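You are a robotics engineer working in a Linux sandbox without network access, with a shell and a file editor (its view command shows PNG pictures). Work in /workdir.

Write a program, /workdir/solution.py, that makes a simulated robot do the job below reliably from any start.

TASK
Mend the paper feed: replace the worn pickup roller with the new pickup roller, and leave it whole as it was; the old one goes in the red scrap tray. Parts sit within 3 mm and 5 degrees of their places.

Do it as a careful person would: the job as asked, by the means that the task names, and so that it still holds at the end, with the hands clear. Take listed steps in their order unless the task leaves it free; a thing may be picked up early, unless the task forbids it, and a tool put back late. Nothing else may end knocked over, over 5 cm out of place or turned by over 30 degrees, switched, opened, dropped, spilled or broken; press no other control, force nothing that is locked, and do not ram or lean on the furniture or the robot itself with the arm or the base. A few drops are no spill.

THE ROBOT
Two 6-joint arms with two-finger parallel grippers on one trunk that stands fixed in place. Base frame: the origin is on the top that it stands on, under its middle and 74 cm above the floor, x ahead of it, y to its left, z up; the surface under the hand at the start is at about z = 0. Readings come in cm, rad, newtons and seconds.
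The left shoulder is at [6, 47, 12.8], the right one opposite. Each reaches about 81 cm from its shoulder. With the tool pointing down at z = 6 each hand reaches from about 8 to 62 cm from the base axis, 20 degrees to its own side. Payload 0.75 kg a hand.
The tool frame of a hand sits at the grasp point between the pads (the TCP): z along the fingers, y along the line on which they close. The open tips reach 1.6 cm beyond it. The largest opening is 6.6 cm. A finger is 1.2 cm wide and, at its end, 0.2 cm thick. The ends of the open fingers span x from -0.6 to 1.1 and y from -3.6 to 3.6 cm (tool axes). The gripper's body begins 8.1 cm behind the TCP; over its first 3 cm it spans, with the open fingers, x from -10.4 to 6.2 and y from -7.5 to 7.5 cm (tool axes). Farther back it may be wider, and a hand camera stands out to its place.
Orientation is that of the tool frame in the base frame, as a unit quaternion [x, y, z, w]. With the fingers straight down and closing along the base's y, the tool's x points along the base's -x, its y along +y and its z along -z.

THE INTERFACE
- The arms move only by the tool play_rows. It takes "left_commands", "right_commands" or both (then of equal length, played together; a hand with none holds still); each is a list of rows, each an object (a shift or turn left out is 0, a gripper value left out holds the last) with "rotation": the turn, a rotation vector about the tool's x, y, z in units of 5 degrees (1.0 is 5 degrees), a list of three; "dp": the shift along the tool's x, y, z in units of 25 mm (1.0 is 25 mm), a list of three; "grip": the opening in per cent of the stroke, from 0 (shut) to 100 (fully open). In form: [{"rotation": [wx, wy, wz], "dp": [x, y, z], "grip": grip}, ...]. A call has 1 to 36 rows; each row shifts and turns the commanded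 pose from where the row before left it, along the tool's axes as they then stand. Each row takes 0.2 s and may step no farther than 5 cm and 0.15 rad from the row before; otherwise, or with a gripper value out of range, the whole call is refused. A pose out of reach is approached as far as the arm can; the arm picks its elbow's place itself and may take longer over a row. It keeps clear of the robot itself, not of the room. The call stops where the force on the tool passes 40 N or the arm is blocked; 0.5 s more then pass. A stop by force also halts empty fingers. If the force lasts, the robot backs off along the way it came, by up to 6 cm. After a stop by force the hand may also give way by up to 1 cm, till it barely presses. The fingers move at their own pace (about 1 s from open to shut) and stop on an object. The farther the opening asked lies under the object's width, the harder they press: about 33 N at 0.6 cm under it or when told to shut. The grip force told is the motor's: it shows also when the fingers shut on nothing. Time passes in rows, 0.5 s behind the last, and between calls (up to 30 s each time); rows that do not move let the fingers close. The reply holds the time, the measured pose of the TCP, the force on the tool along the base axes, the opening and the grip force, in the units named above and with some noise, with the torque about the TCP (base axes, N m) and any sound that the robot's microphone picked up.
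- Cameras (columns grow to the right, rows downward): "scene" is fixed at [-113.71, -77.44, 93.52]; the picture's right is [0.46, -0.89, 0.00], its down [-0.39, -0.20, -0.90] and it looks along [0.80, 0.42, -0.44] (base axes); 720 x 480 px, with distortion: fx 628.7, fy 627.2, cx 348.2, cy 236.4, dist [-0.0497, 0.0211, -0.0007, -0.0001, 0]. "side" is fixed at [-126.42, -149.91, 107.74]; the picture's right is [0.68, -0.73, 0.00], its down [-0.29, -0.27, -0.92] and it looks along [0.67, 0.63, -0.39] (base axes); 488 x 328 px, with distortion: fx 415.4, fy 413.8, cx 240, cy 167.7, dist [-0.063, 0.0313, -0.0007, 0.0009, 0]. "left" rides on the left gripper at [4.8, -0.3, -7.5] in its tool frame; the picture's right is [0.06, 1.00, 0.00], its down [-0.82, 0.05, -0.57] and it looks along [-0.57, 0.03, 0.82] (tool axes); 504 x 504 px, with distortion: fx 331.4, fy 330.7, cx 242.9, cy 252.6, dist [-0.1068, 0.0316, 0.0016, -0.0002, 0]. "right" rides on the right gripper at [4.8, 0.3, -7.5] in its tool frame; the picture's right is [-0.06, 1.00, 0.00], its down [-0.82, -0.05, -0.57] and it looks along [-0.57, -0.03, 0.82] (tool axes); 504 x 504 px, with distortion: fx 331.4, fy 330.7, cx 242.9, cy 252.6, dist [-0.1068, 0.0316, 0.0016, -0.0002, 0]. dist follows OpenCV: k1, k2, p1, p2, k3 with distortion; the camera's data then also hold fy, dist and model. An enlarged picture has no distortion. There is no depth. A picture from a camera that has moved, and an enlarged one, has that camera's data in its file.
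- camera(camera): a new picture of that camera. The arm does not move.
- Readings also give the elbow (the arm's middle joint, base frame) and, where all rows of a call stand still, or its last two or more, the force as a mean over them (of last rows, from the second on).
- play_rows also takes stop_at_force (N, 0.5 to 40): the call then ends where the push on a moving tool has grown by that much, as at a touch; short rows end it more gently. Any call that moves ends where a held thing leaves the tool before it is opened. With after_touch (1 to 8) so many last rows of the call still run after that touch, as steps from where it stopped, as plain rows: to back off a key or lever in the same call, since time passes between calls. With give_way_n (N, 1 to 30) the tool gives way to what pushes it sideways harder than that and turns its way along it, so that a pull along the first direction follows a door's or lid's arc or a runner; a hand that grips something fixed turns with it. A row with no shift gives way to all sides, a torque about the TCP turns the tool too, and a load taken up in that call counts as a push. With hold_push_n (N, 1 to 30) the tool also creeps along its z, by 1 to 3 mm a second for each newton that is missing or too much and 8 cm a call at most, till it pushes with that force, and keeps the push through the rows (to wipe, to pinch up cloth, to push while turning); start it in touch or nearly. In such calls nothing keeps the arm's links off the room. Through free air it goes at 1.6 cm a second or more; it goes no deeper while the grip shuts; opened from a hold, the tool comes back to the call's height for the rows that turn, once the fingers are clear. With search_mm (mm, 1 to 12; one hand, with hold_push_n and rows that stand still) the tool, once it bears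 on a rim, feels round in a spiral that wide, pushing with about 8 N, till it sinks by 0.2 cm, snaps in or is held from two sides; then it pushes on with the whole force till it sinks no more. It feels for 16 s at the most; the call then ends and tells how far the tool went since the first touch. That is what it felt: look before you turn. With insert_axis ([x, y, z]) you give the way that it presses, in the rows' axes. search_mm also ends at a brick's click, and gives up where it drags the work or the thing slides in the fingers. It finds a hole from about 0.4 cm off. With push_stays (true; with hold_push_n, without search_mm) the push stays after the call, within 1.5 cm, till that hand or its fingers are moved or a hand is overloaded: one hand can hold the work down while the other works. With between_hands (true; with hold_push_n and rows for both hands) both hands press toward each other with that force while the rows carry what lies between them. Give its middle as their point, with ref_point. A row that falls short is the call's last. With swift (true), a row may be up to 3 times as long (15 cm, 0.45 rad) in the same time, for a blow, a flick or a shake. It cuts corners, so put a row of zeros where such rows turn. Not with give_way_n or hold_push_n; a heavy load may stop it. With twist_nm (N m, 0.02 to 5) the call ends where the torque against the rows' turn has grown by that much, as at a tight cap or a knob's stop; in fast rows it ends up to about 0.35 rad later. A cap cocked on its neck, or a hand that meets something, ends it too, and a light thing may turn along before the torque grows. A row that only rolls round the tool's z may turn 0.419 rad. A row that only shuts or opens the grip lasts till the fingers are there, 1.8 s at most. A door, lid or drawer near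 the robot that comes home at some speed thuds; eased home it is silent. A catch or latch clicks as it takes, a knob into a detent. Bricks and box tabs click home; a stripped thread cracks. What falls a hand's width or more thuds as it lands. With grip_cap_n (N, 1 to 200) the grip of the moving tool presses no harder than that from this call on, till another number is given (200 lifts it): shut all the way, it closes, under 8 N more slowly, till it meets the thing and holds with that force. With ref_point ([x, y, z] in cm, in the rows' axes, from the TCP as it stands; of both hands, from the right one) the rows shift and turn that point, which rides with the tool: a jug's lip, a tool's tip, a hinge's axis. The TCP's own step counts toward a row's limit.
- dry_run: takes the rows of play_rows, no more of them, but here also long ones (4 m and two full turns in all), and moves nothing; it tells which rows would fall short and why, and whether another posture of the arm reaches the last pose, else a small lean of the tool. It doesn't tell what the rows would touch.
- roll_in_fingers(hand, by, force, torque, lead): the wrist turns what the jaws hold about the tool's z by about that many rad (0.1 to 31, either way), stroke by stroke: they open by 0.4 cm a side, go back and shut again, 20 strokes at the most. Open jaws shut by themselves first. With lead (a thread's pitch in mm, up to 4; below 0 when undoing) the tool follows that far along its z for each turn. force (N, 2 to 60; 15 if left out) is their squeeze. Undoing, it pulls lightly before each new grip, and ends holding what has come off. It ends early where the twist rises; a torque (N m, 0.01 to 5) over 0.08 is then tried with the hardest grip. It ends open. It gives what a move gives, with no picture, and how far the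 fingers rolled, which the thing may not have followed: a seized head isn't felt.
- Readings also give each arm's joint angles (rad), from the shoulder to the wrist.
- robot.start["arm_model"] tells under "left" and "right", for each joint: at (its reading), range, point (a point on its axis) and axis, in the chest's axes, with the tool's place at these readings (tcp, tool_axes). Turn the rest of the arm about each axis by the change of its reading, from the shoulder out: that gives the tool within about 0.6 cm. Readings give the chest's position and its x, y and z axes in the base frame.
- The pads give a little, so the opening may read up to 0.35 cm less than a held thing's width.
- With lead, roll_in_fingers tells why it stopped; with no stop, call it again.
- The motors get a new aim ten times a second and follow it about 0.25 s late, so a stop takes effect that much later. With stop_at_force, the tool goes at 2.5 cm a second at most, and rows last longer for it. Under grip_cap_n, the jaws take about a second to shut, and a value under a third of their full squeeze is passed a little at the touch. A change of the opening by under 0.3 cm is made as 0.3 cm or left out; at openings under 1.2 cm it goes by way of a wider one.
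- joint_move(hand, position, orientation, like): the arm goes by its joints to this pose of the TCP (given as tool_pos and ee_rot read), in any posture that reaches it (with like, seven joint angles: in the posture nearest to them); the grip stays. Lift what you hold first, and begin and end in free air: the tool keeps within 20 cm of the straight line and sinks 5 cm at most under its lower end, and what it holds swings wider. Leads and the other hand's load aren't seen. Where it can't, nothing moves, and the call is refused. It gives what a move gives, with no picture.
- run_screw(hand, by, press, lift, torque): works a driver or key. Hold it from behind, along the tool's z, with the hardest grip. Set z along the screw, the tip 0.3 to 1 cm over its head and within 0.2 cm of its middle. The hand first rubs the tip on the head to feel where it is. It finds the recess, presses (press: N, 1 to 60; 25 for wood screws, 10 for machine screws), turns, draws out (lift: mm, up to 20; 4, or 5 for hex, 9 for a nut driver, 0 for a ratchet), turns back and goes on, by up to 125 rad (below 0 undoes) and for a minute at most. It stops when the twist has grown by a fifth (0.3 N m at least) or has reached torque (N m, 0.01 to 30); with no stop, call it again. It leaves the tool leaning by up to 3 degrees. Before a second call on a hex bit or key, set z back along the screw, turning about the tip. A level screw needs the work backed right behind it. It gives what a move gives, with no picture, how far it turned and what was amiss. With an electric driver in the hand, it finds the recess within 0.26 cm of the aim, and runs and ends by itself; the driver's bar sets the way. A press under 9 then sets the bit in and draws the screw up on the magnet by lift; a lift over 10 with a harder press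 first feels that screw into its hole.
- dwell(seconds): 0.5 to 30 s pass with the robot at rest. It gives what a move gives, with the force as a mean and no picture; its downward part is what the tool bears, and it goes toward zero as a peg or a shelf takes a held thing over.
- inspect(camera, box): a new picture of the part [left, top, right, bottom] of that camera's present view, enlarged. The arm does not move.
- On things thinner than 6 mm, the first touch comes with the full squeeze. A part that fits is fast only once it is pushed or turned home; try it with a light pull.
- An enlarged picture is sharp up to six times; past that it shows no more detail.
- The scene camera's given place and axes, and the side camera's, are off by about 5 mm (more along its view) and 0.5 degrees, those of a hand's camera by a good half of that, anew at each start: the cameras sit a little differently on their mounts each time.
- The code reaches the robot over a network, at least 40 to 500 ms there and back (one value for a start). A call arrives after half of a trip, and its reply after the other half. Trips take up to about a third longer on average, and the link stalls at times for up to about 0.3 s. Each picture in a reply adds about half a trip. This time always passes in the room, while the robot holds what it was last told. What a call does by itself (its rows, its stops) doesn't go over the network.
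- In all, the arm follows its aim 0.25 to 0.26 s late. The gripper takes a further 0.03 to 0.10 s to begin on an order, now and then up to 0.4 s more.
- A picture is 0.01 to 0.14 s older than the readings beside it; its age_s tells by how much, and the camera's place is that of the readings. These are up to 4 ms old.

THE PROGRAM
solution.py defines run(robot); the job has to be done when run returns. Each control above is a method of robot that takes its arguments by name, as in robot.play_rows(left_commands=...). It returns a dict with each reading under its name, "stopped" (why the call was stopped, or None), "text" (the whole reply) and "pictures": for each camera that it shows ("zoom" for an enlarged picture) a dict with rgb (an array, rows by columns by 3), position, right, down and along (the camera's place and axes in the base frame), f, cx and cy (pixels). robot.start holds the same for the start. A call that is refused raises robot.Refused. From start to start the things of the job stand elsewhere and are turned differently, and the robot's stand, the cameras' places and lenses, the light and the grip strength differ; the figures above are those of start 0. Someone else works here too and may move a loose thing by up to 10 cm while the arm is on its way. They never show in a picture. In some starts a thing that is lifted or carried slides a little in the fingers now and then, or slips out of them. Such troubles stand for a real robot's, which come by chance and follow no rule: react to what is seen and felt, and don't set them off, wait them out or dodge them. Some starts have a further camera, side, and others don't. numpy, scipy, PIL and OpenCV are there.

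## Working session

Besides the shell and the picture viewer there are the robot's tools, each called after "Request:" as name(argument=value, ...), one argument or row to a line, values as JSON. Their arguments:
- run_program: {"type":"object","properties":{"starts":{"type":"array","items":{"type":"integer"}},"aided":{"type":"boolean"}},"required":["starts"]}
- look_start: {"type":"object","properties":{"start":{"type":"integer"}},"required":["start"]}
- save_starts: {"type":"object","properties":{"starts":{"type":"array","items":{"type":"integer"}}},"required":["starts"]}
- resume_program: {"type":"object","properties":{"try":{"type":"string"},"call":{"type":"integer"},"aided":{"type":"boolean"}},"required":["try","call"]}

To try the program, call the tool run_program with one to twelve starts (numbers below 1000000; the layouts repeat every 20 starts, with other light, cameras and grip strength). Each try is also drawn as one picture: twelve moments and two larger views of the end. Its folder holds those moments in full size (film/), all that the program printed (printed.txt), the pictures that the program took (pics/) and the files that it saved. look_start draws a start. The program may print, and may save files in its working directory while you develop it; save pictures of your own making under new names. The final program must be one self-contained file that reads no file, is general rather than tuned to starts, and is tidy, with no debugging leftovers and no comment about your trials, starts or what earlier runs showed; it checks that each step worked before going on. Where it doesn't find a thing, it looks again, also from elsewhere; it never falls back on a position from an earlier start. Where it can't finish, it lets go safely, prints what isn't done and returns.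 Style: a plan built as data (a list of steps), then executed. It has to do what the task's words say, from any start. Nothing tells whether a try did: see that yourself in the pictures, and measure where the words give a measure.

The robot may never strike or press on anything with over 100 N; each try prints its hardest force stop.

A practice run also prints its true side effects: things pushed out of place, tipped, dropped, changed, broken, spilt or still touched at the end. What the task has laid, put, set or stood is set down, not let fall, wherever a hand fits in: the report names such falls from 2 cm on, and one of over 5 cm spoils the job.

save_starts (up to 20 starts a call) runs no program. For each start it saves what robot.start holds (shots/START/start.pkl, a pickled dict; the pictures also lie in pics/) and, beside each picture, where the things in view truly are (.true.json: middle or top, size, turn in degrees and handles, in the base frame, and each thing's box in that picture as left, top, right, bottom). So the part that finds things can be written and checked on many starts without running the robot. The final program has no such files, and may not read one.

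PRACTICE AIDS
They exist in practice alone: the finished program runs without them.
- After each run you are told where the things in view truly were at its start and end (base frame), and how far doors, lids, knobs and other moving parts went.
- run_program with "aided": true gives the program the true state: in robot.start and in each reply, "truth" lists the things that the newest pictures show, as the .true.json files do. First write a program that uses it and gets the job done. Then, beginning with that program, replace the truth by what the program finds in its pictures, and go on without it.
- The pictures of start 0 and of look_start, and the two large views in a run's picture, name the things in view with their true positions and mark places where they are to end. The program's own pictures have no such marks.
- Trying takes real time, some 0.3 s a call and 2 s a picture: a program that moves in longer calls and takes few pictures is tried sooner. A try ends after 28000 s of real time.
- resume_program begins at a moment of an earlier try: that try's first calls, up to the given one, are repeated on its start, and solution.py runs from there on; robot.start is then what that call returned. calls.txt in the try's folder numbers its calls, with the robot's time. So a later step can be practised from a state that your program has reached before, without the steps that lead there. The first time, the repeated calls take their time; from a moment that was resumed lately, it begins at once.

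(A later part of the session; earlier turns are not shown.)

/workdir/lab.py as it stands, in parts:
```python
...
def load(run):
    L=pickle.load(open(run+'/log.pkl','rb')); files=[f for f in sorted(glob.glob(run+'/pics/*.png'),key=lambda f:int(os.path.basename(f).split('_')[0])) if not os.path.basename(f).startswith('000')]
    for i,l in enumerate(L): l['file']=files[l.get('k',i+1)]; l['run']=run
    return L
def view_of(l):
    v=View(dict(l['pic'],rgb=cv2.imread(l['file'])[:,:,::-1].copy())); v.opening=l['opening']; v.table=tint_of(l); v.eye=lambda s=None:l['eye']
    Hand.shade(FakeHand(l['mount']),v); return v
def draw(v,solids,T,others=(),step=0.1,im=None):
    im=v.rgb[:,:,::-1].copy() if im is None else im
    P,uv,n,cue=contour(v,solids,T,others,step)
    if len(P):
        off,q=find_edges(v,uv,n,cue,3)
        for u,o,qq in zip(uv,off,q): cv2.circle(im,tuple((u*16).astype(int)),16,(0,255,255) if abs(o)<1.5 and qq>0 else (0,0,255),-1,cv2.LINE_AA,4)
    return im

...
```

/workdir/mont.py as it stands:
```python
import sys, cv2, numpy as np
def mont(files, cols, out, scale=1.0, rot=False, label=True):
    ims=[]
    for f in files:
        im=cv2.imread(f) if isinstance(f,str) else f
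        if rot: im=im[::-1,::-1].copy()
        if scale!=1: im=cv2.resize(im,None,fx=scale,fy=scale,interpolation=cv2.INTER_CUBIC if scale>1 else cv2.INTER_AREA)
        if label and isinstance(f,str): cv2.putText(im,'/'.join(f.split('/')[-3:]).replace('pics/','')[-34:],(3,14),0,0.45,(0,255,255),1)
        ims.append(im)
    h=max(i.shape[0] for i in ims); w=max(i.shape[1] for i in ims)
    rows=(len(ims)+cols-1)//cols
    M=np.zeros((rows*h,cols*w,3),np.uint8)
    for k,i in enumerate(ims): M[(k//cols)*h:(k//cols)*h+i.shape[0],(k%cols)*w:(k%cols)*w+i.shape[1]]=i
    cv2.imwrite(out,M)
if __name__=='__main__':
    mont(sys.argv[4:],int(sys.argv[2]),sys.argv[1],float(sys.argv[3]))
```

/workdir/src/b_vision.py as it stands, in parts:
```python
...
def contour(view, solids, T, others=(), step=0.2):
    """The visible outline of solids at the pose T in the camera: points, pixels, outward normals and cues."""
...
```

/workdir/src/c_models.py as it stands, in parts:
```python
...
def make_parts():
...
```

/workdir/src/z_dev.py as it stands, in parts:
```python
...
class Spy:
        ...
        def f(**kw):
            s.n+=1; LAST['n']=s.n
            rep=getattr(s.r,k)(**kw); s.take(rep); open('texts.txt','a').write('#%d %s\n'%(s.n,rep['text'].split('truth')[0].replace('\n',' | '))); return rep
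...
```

```bash
cd /workdir; cat > t23.py <<'E'
from lab import *
run=sys.argv[1]; ns=[int(a) for a in sys.argv[2:]]; parts=make_parts(); os.system('rm -f v/c*.png'); k=0
for l in load(run):
    if l['n'] in ns:
        v=view_of(l); im=v.rgb[:,:,::-1].copy()
        F=[(s*len(contour(v,parts[w].solids,T,(),0.1)[0]) if s else 0,w,T,s) for w,T,s in l['fits'] if w in parts]
        if F:
            _,w,T,s=max(F,key=lambda f:f[0]); im=draw(v,parts[w].solids,T); cv2.putText(im,'#%d %.2f'%(l['n'],s),(5,490),0,1,(255,255,255),2)
        cv2.imwrite('v/c%02d.png'%k,im); k+=1
os.system('python3 mont.py v/m.png 4 0.66 v/c??.png')
E
grep "fit \|-- take\|-- set" runs/019_start0/trace.txt | awk '/#1[02][0-9] |#1[3-6][0-9] |#2[34][0-9] |#2[56][0-9] /' | sed 's/moved.*world//' | awk '{k=$1; if(!(k in b)){o[++n]=k}; if($5>=s[k]){s[k]=$5;b[k]=$0}; c[k]++} END{for(i=1;i<=n;i++)print b[o[i]], "("c[o[i]]")"}' | cut -c1-150; grep "fit clip" runs/019_start4/trace.txt | awk '/#1[3-7][0-9] /' | sed 's/moved.*world//' | awk '{k=$1; if(!(k in b)){o[++n]=k}; if($5>=s[k]){s[k]=$5;b[k]=$0}; c[k]++} END{for(i=1;i<=n;i++)print b[o[i]], "("c[o[i]]")"}' | cut -c1-150
```

```text
  #105 fit clip share 0.95  [ 16.35 -18.17   2.7 ] tilt 1.7 head 107 n 59 true [16.5, -18.3, 2.7] tilt 2 yaw 161.0 (1)
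  #108 fit clip share 0.95  [ 16.81 -17.54   5.15] tilt 69.3 head -46 n 59 true [17.0, -17.6, 5.2] tilt 70 yaw -169.0 (1)
  #125 fit clip share 1.00  [ 16.42 -17.31   0.55] tilt 90.0 head -44 n 91 true [16.6, -17.6, 0.8] tilt 90 yaw -135.0 (14)
  #126 fit clip share 0.92  [ 16.53 -17.46   0.86] tilt 89.9 head -46 n 90 true [16.6, -17.6, 0.8] tilt 90 yaw -135.0 (14)
  #130 fit clip share 0.98  [ 16.5  -17.55   0.73] tilt 90.0 head -46 n 124 true [16.6, -17.6, 0.8] tilt 90 yaw -135.0 (1)
  #131 fit clip share 0.89  [ 16.47 -17.47   0.83] tilt 90.1 head -46 n 124 true [16.6, -17.6, 0.8] tilt 90 yaw -135.0 (1)
  #136 fit clip share 1.00  [ 16.51 -17.56   0.74] tilt 90.0 head -46 n 120 true [16.6, -17.6, 0.8] tilt 90 yaw -135.0 (1)
  #137 fit clip share 0.92  [ 16.47 -17.5    0.8 ] tilt 90.1 head -46 n 121 true [16.6, -17.6, 0.8] tilt 90 yaw -135.0 (1)
  #143 fit clip share 0.88  [ 16.5  -18.15   2.74] tilt 88.8 head -46 n 91 true [16.7, -18.2, 2.7] tilt 89 yaw -142.0 (1)
  #146 fit clip share 1.00  [ 16.82 -17.37   5.2 ] tilt 160.1 head -44 n 91 true [17.0, -17.4, 5.2] tilt 160 yaw -58.0 (1)
  #161 fit clip share 1.00  [ 16.55 -17.62   0.55] tilt 180.0 head 99 n 116 true [16.6, -17.9, 0.7] tilt 180 yaw -59.0 (14)
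  #162 fit clip share 1.00  [ 16.52 -17.76   0.85] tilt 0.1 head -172 n 77 true [16.6, -17.9, 0.7] tilt 180 yaw -59.0 (14)
  #165 fit feed share 0.98 moved [-0.03  0.03  0.02] [ 0.05 -0.13  0.11]  (1)
  #232 fit gear share 0.90  [ 22.39 -25.87   0.8 ] tilt 0.1 head -13 n 277 true [22.5, -25.9, 0.8] tilt 0 yaw 178.0 (1)
  #233 fit gear share 0.86  [ 22.39 -25.86   0.81] tilt 0.1 head -52 n 277 true [22.5, -25.9, 0.8] tilt 0 yaw 178.0 (1)
  #236 fit gear share 0.84  [ 22.38 -25.81   0.82] tilt 0.0 head 138 n 253 true [22.5, -25.9, 0.8] tilt 0 yaw 178.0 (1)
  #237 fit gear share 0.82  [ 22.35 -25.79   0.86] tilt 0.0 head 115 n 252 true [22.5, -25.9, 0.8] tilt 0 yaw 178.0 (1)
  #242 fit gear share 0.91  [ 22.4  -25.79   0.81] tilt 0.1 head 51 n 248 true [22.5, -25.9, 0.8] tilt 0 yaw 178.0 (1)
  #243 fit gear share 0.90  [ 22.34 -25.79   0.85] tilt 0.0 head 31 n 248 true [22.5, -25.9, 0.8] tilt 0 yaw 178.0 (1)
  #252 fit gear share 0.87  [ 25.24 -26.25   0.78] tilt 0.1 head 18 n 249 true [25.3, -26.3, 0.8] tilt 0 yaw 125.0 (1)
  #253 fit gear share 0.90  [ 25.15 -26.24   0.87] tilt 0.0 head 24 n 249 true [25.3, -26.3, 0.8] tilt 0 yaw 125.0 (1)
  #256 fit gear share 0.83  [ 25.13 -26.26   0.85] tilt 0.1 head 3 n 252 true [25.3, -26.3, 0.8] tilt 0 yaw 125.0 (1)
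  #257 fit gear share 0.79  [ 25.12 -26.25   0.87] tilt 0.0 head 15 n 252 true [25.3, -26.3, 0.8] tilt 0 yaw 125.0 (1)
  #262 fit gear share 0.85  [ 25.16 -26.25   0.82] tilt 0.1 head 8 n 248 true [25.3, -26.3, 0.8] tilt 0 yaw 125.0 (1)
  #263 fit gear share 0.90  [ 25.13 -26.24   0.85] tilt 0.0 head 13 n 248 true [25.3, -26.3, 0.8] tilt 0 yaw 125.0 (1)
  #269 fit gear share 0.87  [ 25.03 -26.83   3.29] tilt 0.4 head 122 n 248 true [25.2, -26.9, 3.3] tilt 0 yaw 124.0 (1)
  #132 fit clip share 1.00  [24.28 -5.84  0.67] tilt 90.0 head -92 n 91 true [24.3, -6.2, 0.8] tilt 86 yaw 171.0 (14)
  #133 fit clip share 0.79  [24.26 -6.02  0.98] tilt 89.9 head -92 n 91 true [24.3, -6.2, 0.8] tilt 86 yaw 171.0 (14)
  #136 fit clip share 1.00  [24.25 -6.01  0.81] tilt 90.0 head -92 n 95 true [24.3, -6.2, 0.8] tilt 86 yaw 171.0 (1)
  #137 fit clip share 0.57  [24.24 -6.08  0.99] tilt 89.9 head -91 n 95 true [24.3, -6.2, 0.8] tilt 86 yaw 171.0 (1)
  #142 fit clip share 1.00  [24.22 -6.05  0.8 ] tilt 90.0 head -92 n 93 true [24.3, -6.2, 0.8] tilt 86 yaw 171.0 (1)
  #143 fit clip share 0.62  [24.21 -6.1   0.92] tilt 89.9 head -91 n 93 true [24.3, -6.2, 0.8] tilt 86 yaw 171.0 (1)
  #151 fit clip share 0.80  [24.04 -6.27  2.95] tilt 88.3 head -91 n 59 true [24.1, -6.4, 2.9] tilt 86 yaw 159.0 (1)
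  #155 fit clip share 1.00  [24.45 -5.94  5.  ] tilt 89.9 head 88 n 60 true [24.4, -6.0, 5.0] tilt 91 yaw 5.0 (1)
  #174 fit clip share 1.00  [24.6  -5.54  0.63] tilt 90.0 head -91 n 91 true [24.5, -5.8, 0.8] tilt 90 yaw -1.0 (14)
  #175 fit clip share 0.92  [24.56 -5.65  0.87] tilt 90.2 head 88 n 131 true [24.5, -5.8, 0.8] tilt 90 yaw -1.0 (14)
  #178 fit clip share 0.97  [24.53 -5.66  0.8 ] tilt 90.1 head 88 n 134 true [24.5, -5.8, 0.8] tilt 90 yaw -1.0 (1)
  #179 fit clip share 0.67  [24.51 -5.67  0.88] tilt 90.1 head 88 n 134 true [24.5, -5.8, 0.8] tilt 90 yaw -1.0 (1)
```

```bash
cd /workdir; python3 t23.py runs/019_start0 126 131 137 143 146 162 243 263; mv v/m.png v/m1.png; python3 t23.py runs/019_start4 133 137 175 179; python3 -c "
import cv2,numpy as np
cv2.imwrite('v/m.png',np.vstack([cv2.imread('v/m1.png'),cv2.imread('v/m.png')]))"; awk '/#243 /{p=1} /#249 /{p=0} p' runs/019_start0/trace.txt | cut -c1-150;  awk '/#263 /{p=1} p' runs/019_start0/trace.txt | cut -c1-150 | head -14
```

```text
  #243 fit gear share 0.90 moved [-0.   -0.05  0.04] [ 0.01  0.03 -0.  ] world [ 22.34 -25.79   0.85] tilt 0.0 head 31 n 248 true [22.5, -25.9, 0.8] t
  - descend
  #244 279.3 r n1 [ -7.74 -16.43   3.13]  lag [0.46 0.36 0.51] F [-0.6  1.6  2.7] w 5.69   
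  #245 280.2 r n1 [ -7.69 -16.38   2.46]  lag [0.54 0.41 0.57] F [0.4 1.5 2.8] w 5.69   
  #246 281.0 r n1 [ -7.71 -16.47   1.99]  lag [0.56 0.34 0.48] F [0.2 1.2 3.6] w 5.69   
  #247 282.6 r n1 [ -7.79 -16.5    1.94]  lag [0.48 0.31 0.43] F [ 0.1 -1.5  2.4] w 0.0   
SAY tip gear: the fingers missed the gear
  #248 283.7 r n1 [ -7.79 -16.73   1.95]  lag [0.47 0.08 0.44] F [-4.3 -4.   8.8] w 0.92   
  - rise_to
  #263 fit gear share 0.90 moved [-0.   -0.03  0.03] [ 0.04  0.   -0.  ] world [ 25.13 -26.24   0.85] tilt 0.0 head 13 n 248 true [25.3, -26.3, 0.8] t
  - descend
  #264 299.7 r n1 [ -5.   -16.83   3.25]  lag [0.26 0.33 0.5 ] F [-0.4  2.3  3.4] w 5.74   
  #265 300.5 r n1 [ -4.93 -16.79   2.56]  lag [0.33 0.38 0.54] F [0.  1.4 3.3] w 5.74   
  #266 301.4 r n1 [ -4.87 -16.8    2.14]  lag [0.41 0.41 0.6 ] F [-0.7  1.3  2.9] w 5.74   
  #267 302.8 r n1 [ -4.87 -16.83   2.01]  lag [0.41 0.37 0.47] F [ 0.2 -0.1  2.9] w 3.74   
  - rise_to
  #268 304.4 r n5 [ -5.02 -17.43   4.44] part [ -3.95 -17.46   2.49] lag [ 0.16 -0.2  -0.02] F [ 0.7 -0.8 -4.3] w 3.74   
  #269 fit gear share 0.87 moved [-0.01  0.06  0.01] [ 0.11  0.77 -0.  ] world [ 25.03 -26.83   3.29] tilt 0.4 head 122 n 248 true [25.2, -26.9, 3.3] 
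SAY Traceback (most recent call last):
  File "solution.py", line 1601, in run
    try: _run(Spy(robot))
         ~~~~^^^^^^^^^^^^
  File "solution.py", line 1528, in run
```

View /workdir/v/m.png

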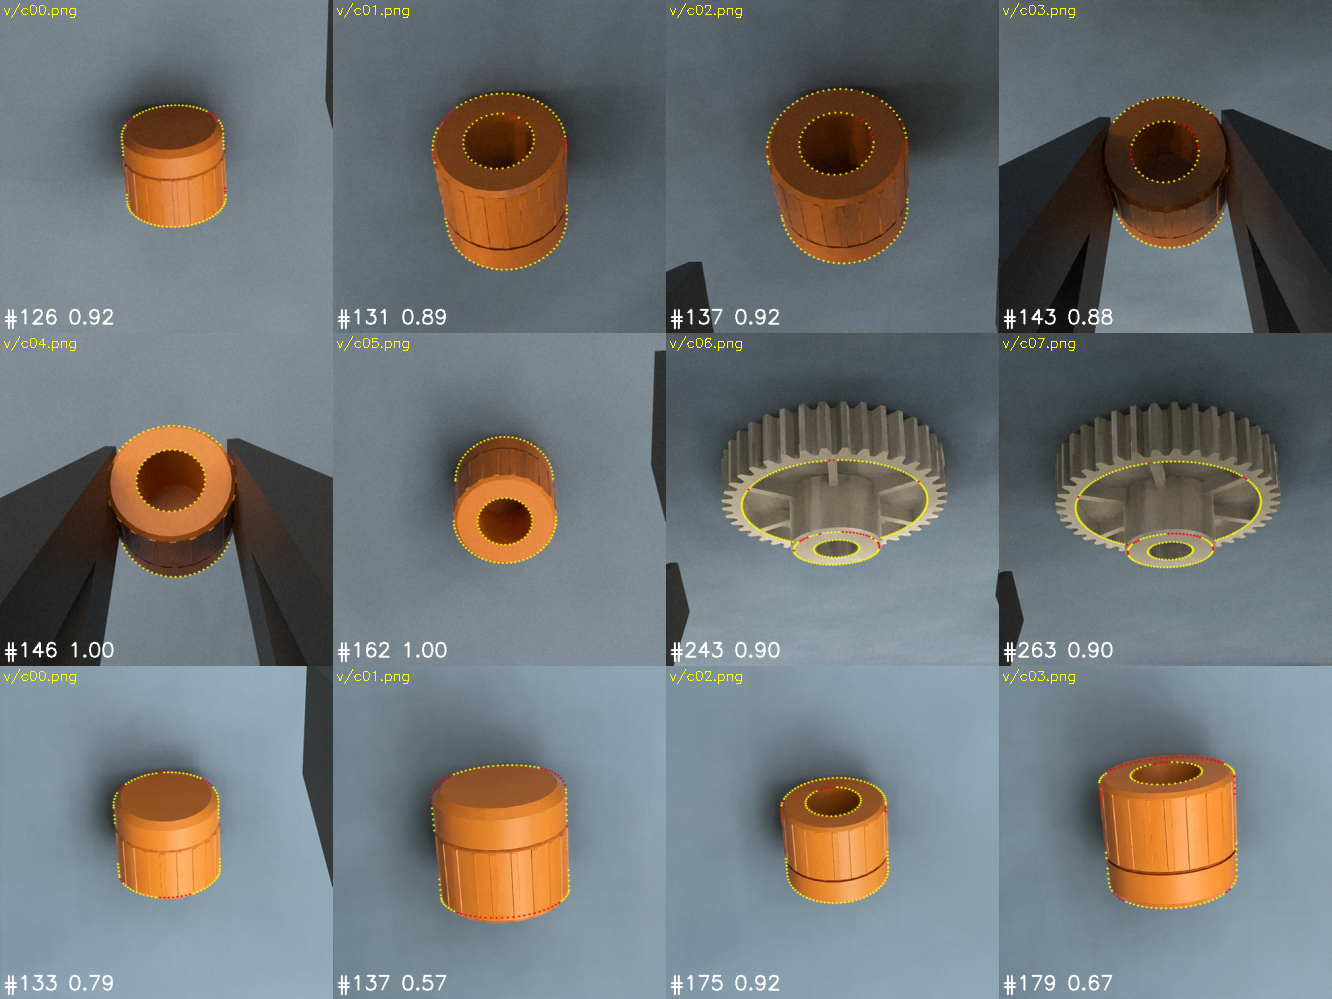

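```bash
cd /workdir && ls && wc -l src/*.py && cat build.sh && cat src/a_geometry.py src/b_vision.py
```

```text
ba.py
build.sh
core.py
ex1.py
ex2.py
ex3.py
ex4.py
ex5.py
fit0.pkl
fit1.pkl
fit2.pkl
fit3.pkl
lab.py
lib0.py
model0.py
mont.py
moves.py
pics
runs
shots
sim.py
slides.py
solution.py
src
src_v1
start0
sub.py
t1.py
t10.py
t11.py
t12.py
t13.py
t14.py
t15.py
t16.py
t17.py
t18.py
t19.py
t2.py
t20.py
t21.py
t22.py
t23.py
t3.py
t4.py
t5.py
t6.py
t7.py
t8.py
t9.py
v
vis.py
  200 src/a_geometry.py
  143 src/b_vision.py
  146 src/c_models.py
  311 src/d_arm.py
   88 src/e_find.py
  604 src/f_job.py
   40 src/g_run.py
   20 src/x_inject.py
   20 src/x_tip.py
   62 src/y_aided.py
   73 src/z_dev.py
 1707 total
#!/bin/bash
cd /workdir/src
MAIN="a_geometry.py b_vision.py c_models.py d_arm.py e_find.py f_job.py g_run.py"
case $1 in
dev) cat $MAIN z_dev.py > ../solution.py;;
inject) cat $MAIN z_dev.py x_inject.py > ../solution.py;;
tip) cat $MAIN z_dev.py x_tip.py > ../solution.py;;
final) cat $MAIN > ../solution.py;;
esac
cd ..; python3 -c "import solution"
"""Mend the paper feed: swap the worn pickup roller for the new one and rebuild the shaft.

Lengths are in cm, angles in rad unless named as degrees, forces in N. Poses are 4 x 4 matrices.
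"""
from dataclasses import dataclass

import cv2
import numpy as np
from scipy.spatial.transform import Rotation

# ---------------------------------------------------------------- geometry

UP = np.array([0., 0., 1.])


def pose(rotation=None, position=(0, 0, 0)):
    T = np.eye(4)
    T[:3, 3] = position
    if rotation is not None:
        T[:3, :3] = rotation
    return T


def inv(T):
    return pose(T[:3, :3].T, -T[:3, :3].T @ T[:3, 3])


def apply(T, points):
    return np.asarray(points, float) @ T[:3, :3].T + T[:3, 3]


def norm(v):
    return np.linalg.norm(v, axis=-1)


def normed(v):
    return v / np.maximum(np.linalg.norm(v, axis=-1, keepdims=True), 1e-9)


def wrapped(angle):
    return (angle + np.pi) % (2 * np.pi) - np.pi


def turn(vector):
    return Rotation.from_rotvec(vector).as_matrix()


def rotvec(T):
    return Rotation.from_matrix(T[:3, :3]).as_rotvec()


def nudge(d):
    return pose(turn(d[3:]), d[:3])


def twist(T):
    return np.r_[T[:3, 3], rotvec(T)]


def nearest_rotation(columns):
    u, _, vt = np.linalg.svd(np.array(columns, float).T)
    return u @ vt


def align(a, b):
    """The smallest rotation that takes the direction a to the direction b."""
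    axis = np.cross(a, b)
    return turn(normed(axis) * np.arctan2(norm(axis), np.dot(a, b)))


def raised(T, height):
    return pose(position=height * UP) @ T


def circle(radius, height=0., count=24):
    angles = np.arange(count) * 2 * np.pi / count
    return np.c_[radius * np.cos(angles), radius * np.sin(angles), np.full(count, height)]


def tilt(T):
    """The angle between a pose's z and the z of the frame that it is given in, in degrees."""
    return np.degrees(np.arccos(np.clip(T[2, 2], -1, 1)))


def pointing_down(yaw, lean=0.):
    """Tool axes for fingers down, turned by yaw degrees and leaning back by lean degrees."""
    return turn(np.radians(yaw) * UP) @ turn([0, np.radians(lean), 0]) @ np.diag([-1., 1., -1.])


# ---------------------------------------------------------------- solids
# A solid's cue is the mix of picture channels that falls from inside to outside across its outline.
# A solid without a cue only hides things and stands in the way.

LIGHT, BLUE, GREEN = np.eye(3)
DARK, WARM = -LIGHT, -BLUE
ORANGE, BEIGE, SLATE = normed(np.array([[0, -1, -0.35], [0, -0.5, 0.9], [-1, -0.7, 0]]))


class Box:
    def __init__(self, x, y, z, cue=None, fillet=0.):
        self.low, self.high = np.array([x, y, z], float).T
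        self.cue, self.fillet = cue, fillet

    def outline(self, eye, step):
        low, high, axes = self.low + self.fillet, self.high - self.fillet, np.eye(3)
        for k in range(3):
            i, j = (k + 1) % 3, (k + 2) % 3
            n = max(1, int((high[k] - low[k]) / step))
            for si, sj in ((1, 1), (1, -1), (-1, 1), (-1, -1)):
                points = np.zeros((n, 3))
                points[:, k] = low[k] + (np.arange(n) + 0.5) / n * (high[k] - low[k])
                points[:, i], points[:, j] = (high if si > 0 else low)[i], (high if sj > 0 else low)[j]
                if (si * (eye[i] - points[0, i]) > 0) != (sj * (eye[j] - points[0, j]) > 0):
                    yield points, np.tile(axes[k], (n, 1)), np.tile(si * axes[i] + sj * axes[j], (n, 1))

    def span(self, starts, ways, pad):
        a, b = (self.low - pad - starts) / ways, (self.high + pad - starts) / ways
        return np.minimum(a, b).max(1), np.maximum(a, b).min(1)

    def distance(self, points):
        out = np.maximum(self.low - points, points - self.high)
        return norm(np.maximum(out, 0)) + np.minimum(out.max(1), 0)


class Drum:
    def __init__(self, radius, z, cue=None, fillet=0., at=(0, 0)):
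        self.radius, self.z, self.cue, self.fillet, self.at = radius, z, cue, fillet, np.array(at, float)

    def rim(self, step):
        outward = circle(1, count=max(14, int(3 * np.pi * self.radius / step)))
        return outward, np.cross(UP, outward)

    def outline(self, eye, step):
        radius, low, high = self.radius - self.fillet, self.z[0] + self.fillet, self.z[1] - self.fillet
        outward, along = self.rim(step)
        for z, sign in ((high, 1), (low, -1)):
            points = np.r_[self.at, z] + radius * outward
            on = (np.sum((eye - points) * outward, 1) > 0) != (sign * (eye[2] - z) > 0)
            yield points[on], along[on], outward[on] + sign * UP
        to_eye = eye[:2] - self.at
        if norm(to_eye) > 1.5 * radius:
            n = max(1, int(1.5 * (high - low) / step))
            for sign in (-1, 1):
                angle = np.arctan2(to_eye[1], to_eye[0]) + sign * np.arccos(radius / norm(to_eye))
                side = np.array([np.cos(angle), np.sin(angle), 0])
                points = np.r_[self.at, low] + radius * side + np.outer((np.arange(n) + 0.5) / n, (high - low) * UP)
                yield points, np.tile(UP, (n, 1)), np.tile(side, (n, 1))

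    def span(self, starts, ways, pad):
        off = starts[:, :2] - self.at
        a, b = np.sum(ways[:, :2] ** 2, 1), np.sum(off * ways[:, :2], 1)
        square = b * b - a * (np.sum(off * off, 1) - (self.radius + pad) ** 2)
        root = np.sqrt(np.maximum(square, 0))
        ends = (np.array(self.z)[:, None] - starts[:, 2]) / ways[:, 2]
        return (np.maximum((-b - root) / a, ends.min(0)),
                np.where(square > 0, np.minimum((-b + root) / a, ends.max(0)), -1))

    def distance(self, points):
        out = np.c_[norm(points[:, :2] - self.at) - self.radius,
                    np.maximum(self.z[0] - points[:, 2], points[:, 2] - self.z[1])]
        return norm(np.maximum(out, 0)) + np.minimum(out.max(1), 0)


class Ring(Drum):
    """A circle drawn on a face that looks up (facing 1) or down (facing -1)."""
    span = None

    def __init__(self, radius, z, cue, at=(0, 0), facing=1):
        super().__init__(radius, (z, z), cue, 0., at)
        self.facing = facing

    def outline(self, eye, step):
        if self.facing * (eye[2] - self.z[0]) > 0:
            outward, along = self.rim(step)
            yield np.r_[self.at, self.z[0]] + self.radius * outward, along, outward


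class Edge:
    """A straight piece of outline."""
    span, fillet = None, 0.

    def __init__(self, start, end, outward, cue, count):
        self.start, self.way, self.outward = np.array(start, float), np.subtract(end, start), np.array(outward, float)
        self.cue, self.count = cue, count

    def outline(self, eye, step):
        n = self.count
        yield (self.start + np.outer(np.arange(1, n + 1) / (n + 1), self.way),
               np.tile(normed(self.way), (n, 1)), np.tile(self.outward, (n, 1)))


def hides(solid, points, eye, pad=0.):
    """Which of the points the solid hides from the eye."""
    if solid.span is None:
        return np.zeros(len(points), bool)
    ways = eye - points
    enter, leave = solid.span(points, np.where(np.abs(ways) < 1e-9, 1e-9, ways), pad)
    return (leave > np.maximum(enter + 1e-4, 0.01)) & (enter < 1)


# ---------------------------------------------------------------- pictures

class View:
    """One picture with its lens. `blind` marks the pixels that the fingers cover."""

    def __init__(self, picture):
        self.rgb = np.asarray(picture['rgb'])
        self.size = np.array(self.rgb.shape[1::-1])
        self.told = pose(nearest_rotation([picture[k] for k in ('right', 'down', 'along')]), picture['position'])
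        self.focal = np.array([picture['f'], picture.get('fy') or picture['f']], float)
        self.centre = np.array([picture['cx'], picture['cy']], float)
        self.dist = np.zeros(5) if picture.get('dist') is None else np.array(picture['dist'], float)
        self.blind = np.zeros(self.rgb.shape[:2], bool)
        self._tones = {}

    def pixels(self, points):
        """Where points of the camera's frame fall in the picture."""
        points = np.atleast_2d(points)
        x, y = (points[:, :2] / np.maximum(points[:, 2:], 1e-3)).T
        k1, k2, p1, p2, k3 = self.dist
        r2 = np.minimum(x * x + y * y, 3.0)
        gain = 1 + r2 * (k1 + r2 * (k2 + r2 * k3))
        return np.c_[x * gain + 2 * p1 * x * y + p2 * (r2 + 2 * x * x),
                     y * gain + p1 * (r2 + 2 * y * y) + 2 * p2 * x * y] * self.focal + self.centre

    def rays(self, pixels):
        lens = np.array([[self.focal[0], 0, self.centre[0]], [0, self.focal[1], self.centre[1]], [0, 0, 1]])
        xy = cv2.undistortPoints(np.asarray(pixels, float).reshape(-1, 1, 2), lens, self.dist).reshape(-1, 2)
        return np.c_[xy, np.ones(len(xy))]

    def sees(self, points):
        """Which points of the camera's frame lie in the picture, clear of the fingers."""
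        pixels = self.pixels(points)
        column, row = np.clip(pixels, 0, self.size - 1).astype(int).T
        return (np.atleast_2d(points)[:, 2] > 1) & np.all((pixels > 3) & (pixels < self.size - 4), 1) & ~self.blind[row, column]

    def tone(self, blur):
        """The picture as the channels light, blue and green."""
        if blur not in self._tones:
            red, green, blue = np.moveaxis(cv2.GaussianBlur(self.rgb.astype(np.float32), (0, 0), blur), 2, 0)
            mean = (red + green + blue) / 3
            self._tones[blur] = np.dstack([mean / 128, 1.5 * (blue - red) / (mean + 40),
                                           (2 * green - red - blue) / (mean + 40)])
        return self._tones[blur]

    def table_tint(self):
        """The tint of the table, which is the bluest of the large surfaces."""
        tones = self.tone(2.0).reshape(-1, 3)
        tones = tones[tones[:, 0] > 0.55]
        level = np.percentile(tones[:, 1], 85)
        return np.median(tones[np.abs(tones[:, 1] - level) < 0.08], 0) * [0, 1, 1]


def contour(view, solids, T, others=(), step=0.2):
    """The visible outline of solids at the pose T in the camera: points, pixels, outward normals and cues."""
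    eye, pieces = inv(T)[:3, 3], []
    for k, solid in enumerate(solids):
        for points, along, outward in solid.outline(eye, step) if solid.cue is not None else ():
            normal = normed(np.cross(along, points - eye))
            normal *= np.where(np.sum(normal * outward, 1) < 0, -1, 1)[:, None]
            pieces.append((points + solid.fillet * normal, along, normal,
                           np.tile(solid.cue, (len(points), 1)), np.full(len(points), k)))
    points, along, normal, cue, owner = (np.concatenate(column) for column in zip(*pieces))
    keep = view.sees(apply(T, points))
    beside = points + 0.03 * normal
    for k, solid in enumerate(solids):
        pad = 0. if isinstance(solid, Box) and not solid.fillet else 0.06
        keep &= (owner == k) | ~hides(solid, beside + 0.02 * UP, eye, pad)
        if solid.cue is not None:
            keep &= (owner == k) | (cue @ solid.cue < 0.99) | ~hides(solid, beside, 2 * points - eye, 0.06)
    for place, group in others:
        local = apply(inv(place) @ T, points)
        for solid in group:
            keep &= ~hides(solid, local, inv(place)[:3, 3], 0.12)
    points, along, normal, cue = points[keep], along[keep], normal[keep], cue[keep]
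    pixels = view.pixels(apply(T, points))
    across = normed(view.pixels(apply(T, points + 0.01 * along)) - pixels)[:, ::-1] * [1, -1]
    across *= np.where(np.sum(across * (view.pixels(apply(T, points + 0.01 * normal)) - pixels), 1) < 0, -1, 1)[:, None]
    return points, pixels, across, cue


def find_edges(view, pixels, across, cue, reach):
    """How far along each normal its cue steps down, and how clear the step is (0 to 1)."""
    blur = 1.0 if reach < 7 else 2.0
    count = int(np.ceil(2 * reach / blur)) + 3
    offsets = np.arange(-count, count + 1) * blur / 2
    profile = 0
    for aside in (-1.5 * blur, 0, 1.5 * blur):
        at = (pixels + aside * across[:, ::-1] * [-1, 1])[:, None] + across[:, None] * offsets[None, :, None]
        at = at.astype(np.float32)
        tones = cv2.remap(view.tone(blur), at[..., 0], at[..., 1], cv2.INTER_LINEAR, borderMode=cv2.BORDER_REPLICATE)
        profile = profile + np.einsum('ijk,ik->ij', tones, cue) / 3
    fall, offsets = profile[:, :-4] - profile[:, 4:], offsets[3:-3]
    before, here, after = fall[:, :-2], fall[:, 1:-1], fall[:, 2:]
    peak = (here >= before) & (here > after) & (here > 0.035)
    score = np.where(peak, np.sqrt(np.clip(here, 0, 0.4)) * np.exp(-0.7 * (offsets / reach) ** 2), 0)
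    best = np.arange(len(score)), score.argmax(1)
    a, b, c = before[best], here[best], after[best]
    fine = np.clip(0.5 * (a - c) / np.minimum(a - 2 * b + c, -1e-9), -1, 1) * blur / 2
    return offsets[best[1]] + fine, np.where(score.max(1) > 0, np.clip(b / 0.15, 0, 1), 0)


@dataclass
class Fit:
    pose: np.ndarray
    share: float            # the part of the outline that lies on edges of the picture
    count: int              # the number of the outline's points
    information: np.ndarray

    @property
    def support(self):
        """The points that speak for the fit, less those against it."""
        return self.count * (2 * self.share - 1)


def track(view, solids, T, spread, reach, pivot=(0, 0, 0), others=(), step=0.2):
    """Pull the solids' pose T in the camera onto the picture's edges, searching `reach` pixels at first.

    `spread` tells how far T may be off along and about the solids' own axes.
    """
    centre, first, stiffness = pose(position=pivot), T, np.diag(1 / np.square(spread))
    reaches = [3, 2.5]
    while reaches[0] < reach:
        reaches.insert(0, min(reach, reaches[0] * 1.5))
    for reach in reaches:
        points, pixels, across, cue = contour(view, solids, T, others, step)
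        if len(points) < 8:
            return Fit(T, 0., 1, stiffness)
        offset, clear = find_edges(view, pixels, across, cue, reach)
        target = pixels + across * offset[:, None]
        for part in (0.5, 0.35, 0.25, 0.2):
            now = view.pixels(apply(T, points))
            miss = np.sum((target - now) * across, 1)
            moved = [view.pixels(apply(T @ centre @ nudge(1e-4 * e), points - pivot)) for e in np.eye(6)]
            slope = np.sum((np.array(moved) - now) * across, 2).T / 1e-4
            scale = max(0.7, reach * part)
            weight = clear / (1 + (miss / scale) ** 2) ** 2 / (2 * scale) ** 2
            information = slope.T @ (slope * weight[:, None]) + stiffness
            pull = slope.T @ (weight * miss) - stiffness @ twist(inv(first @ centre) @ T @ centre)
            T = T @ centre @ nudge(np.linalg.solve(information, pull)) @ inv(centre)
    return Fit(T, np.mean((np.abs(miss) < 1.5) & (clear > 0)), len(points), information)
```

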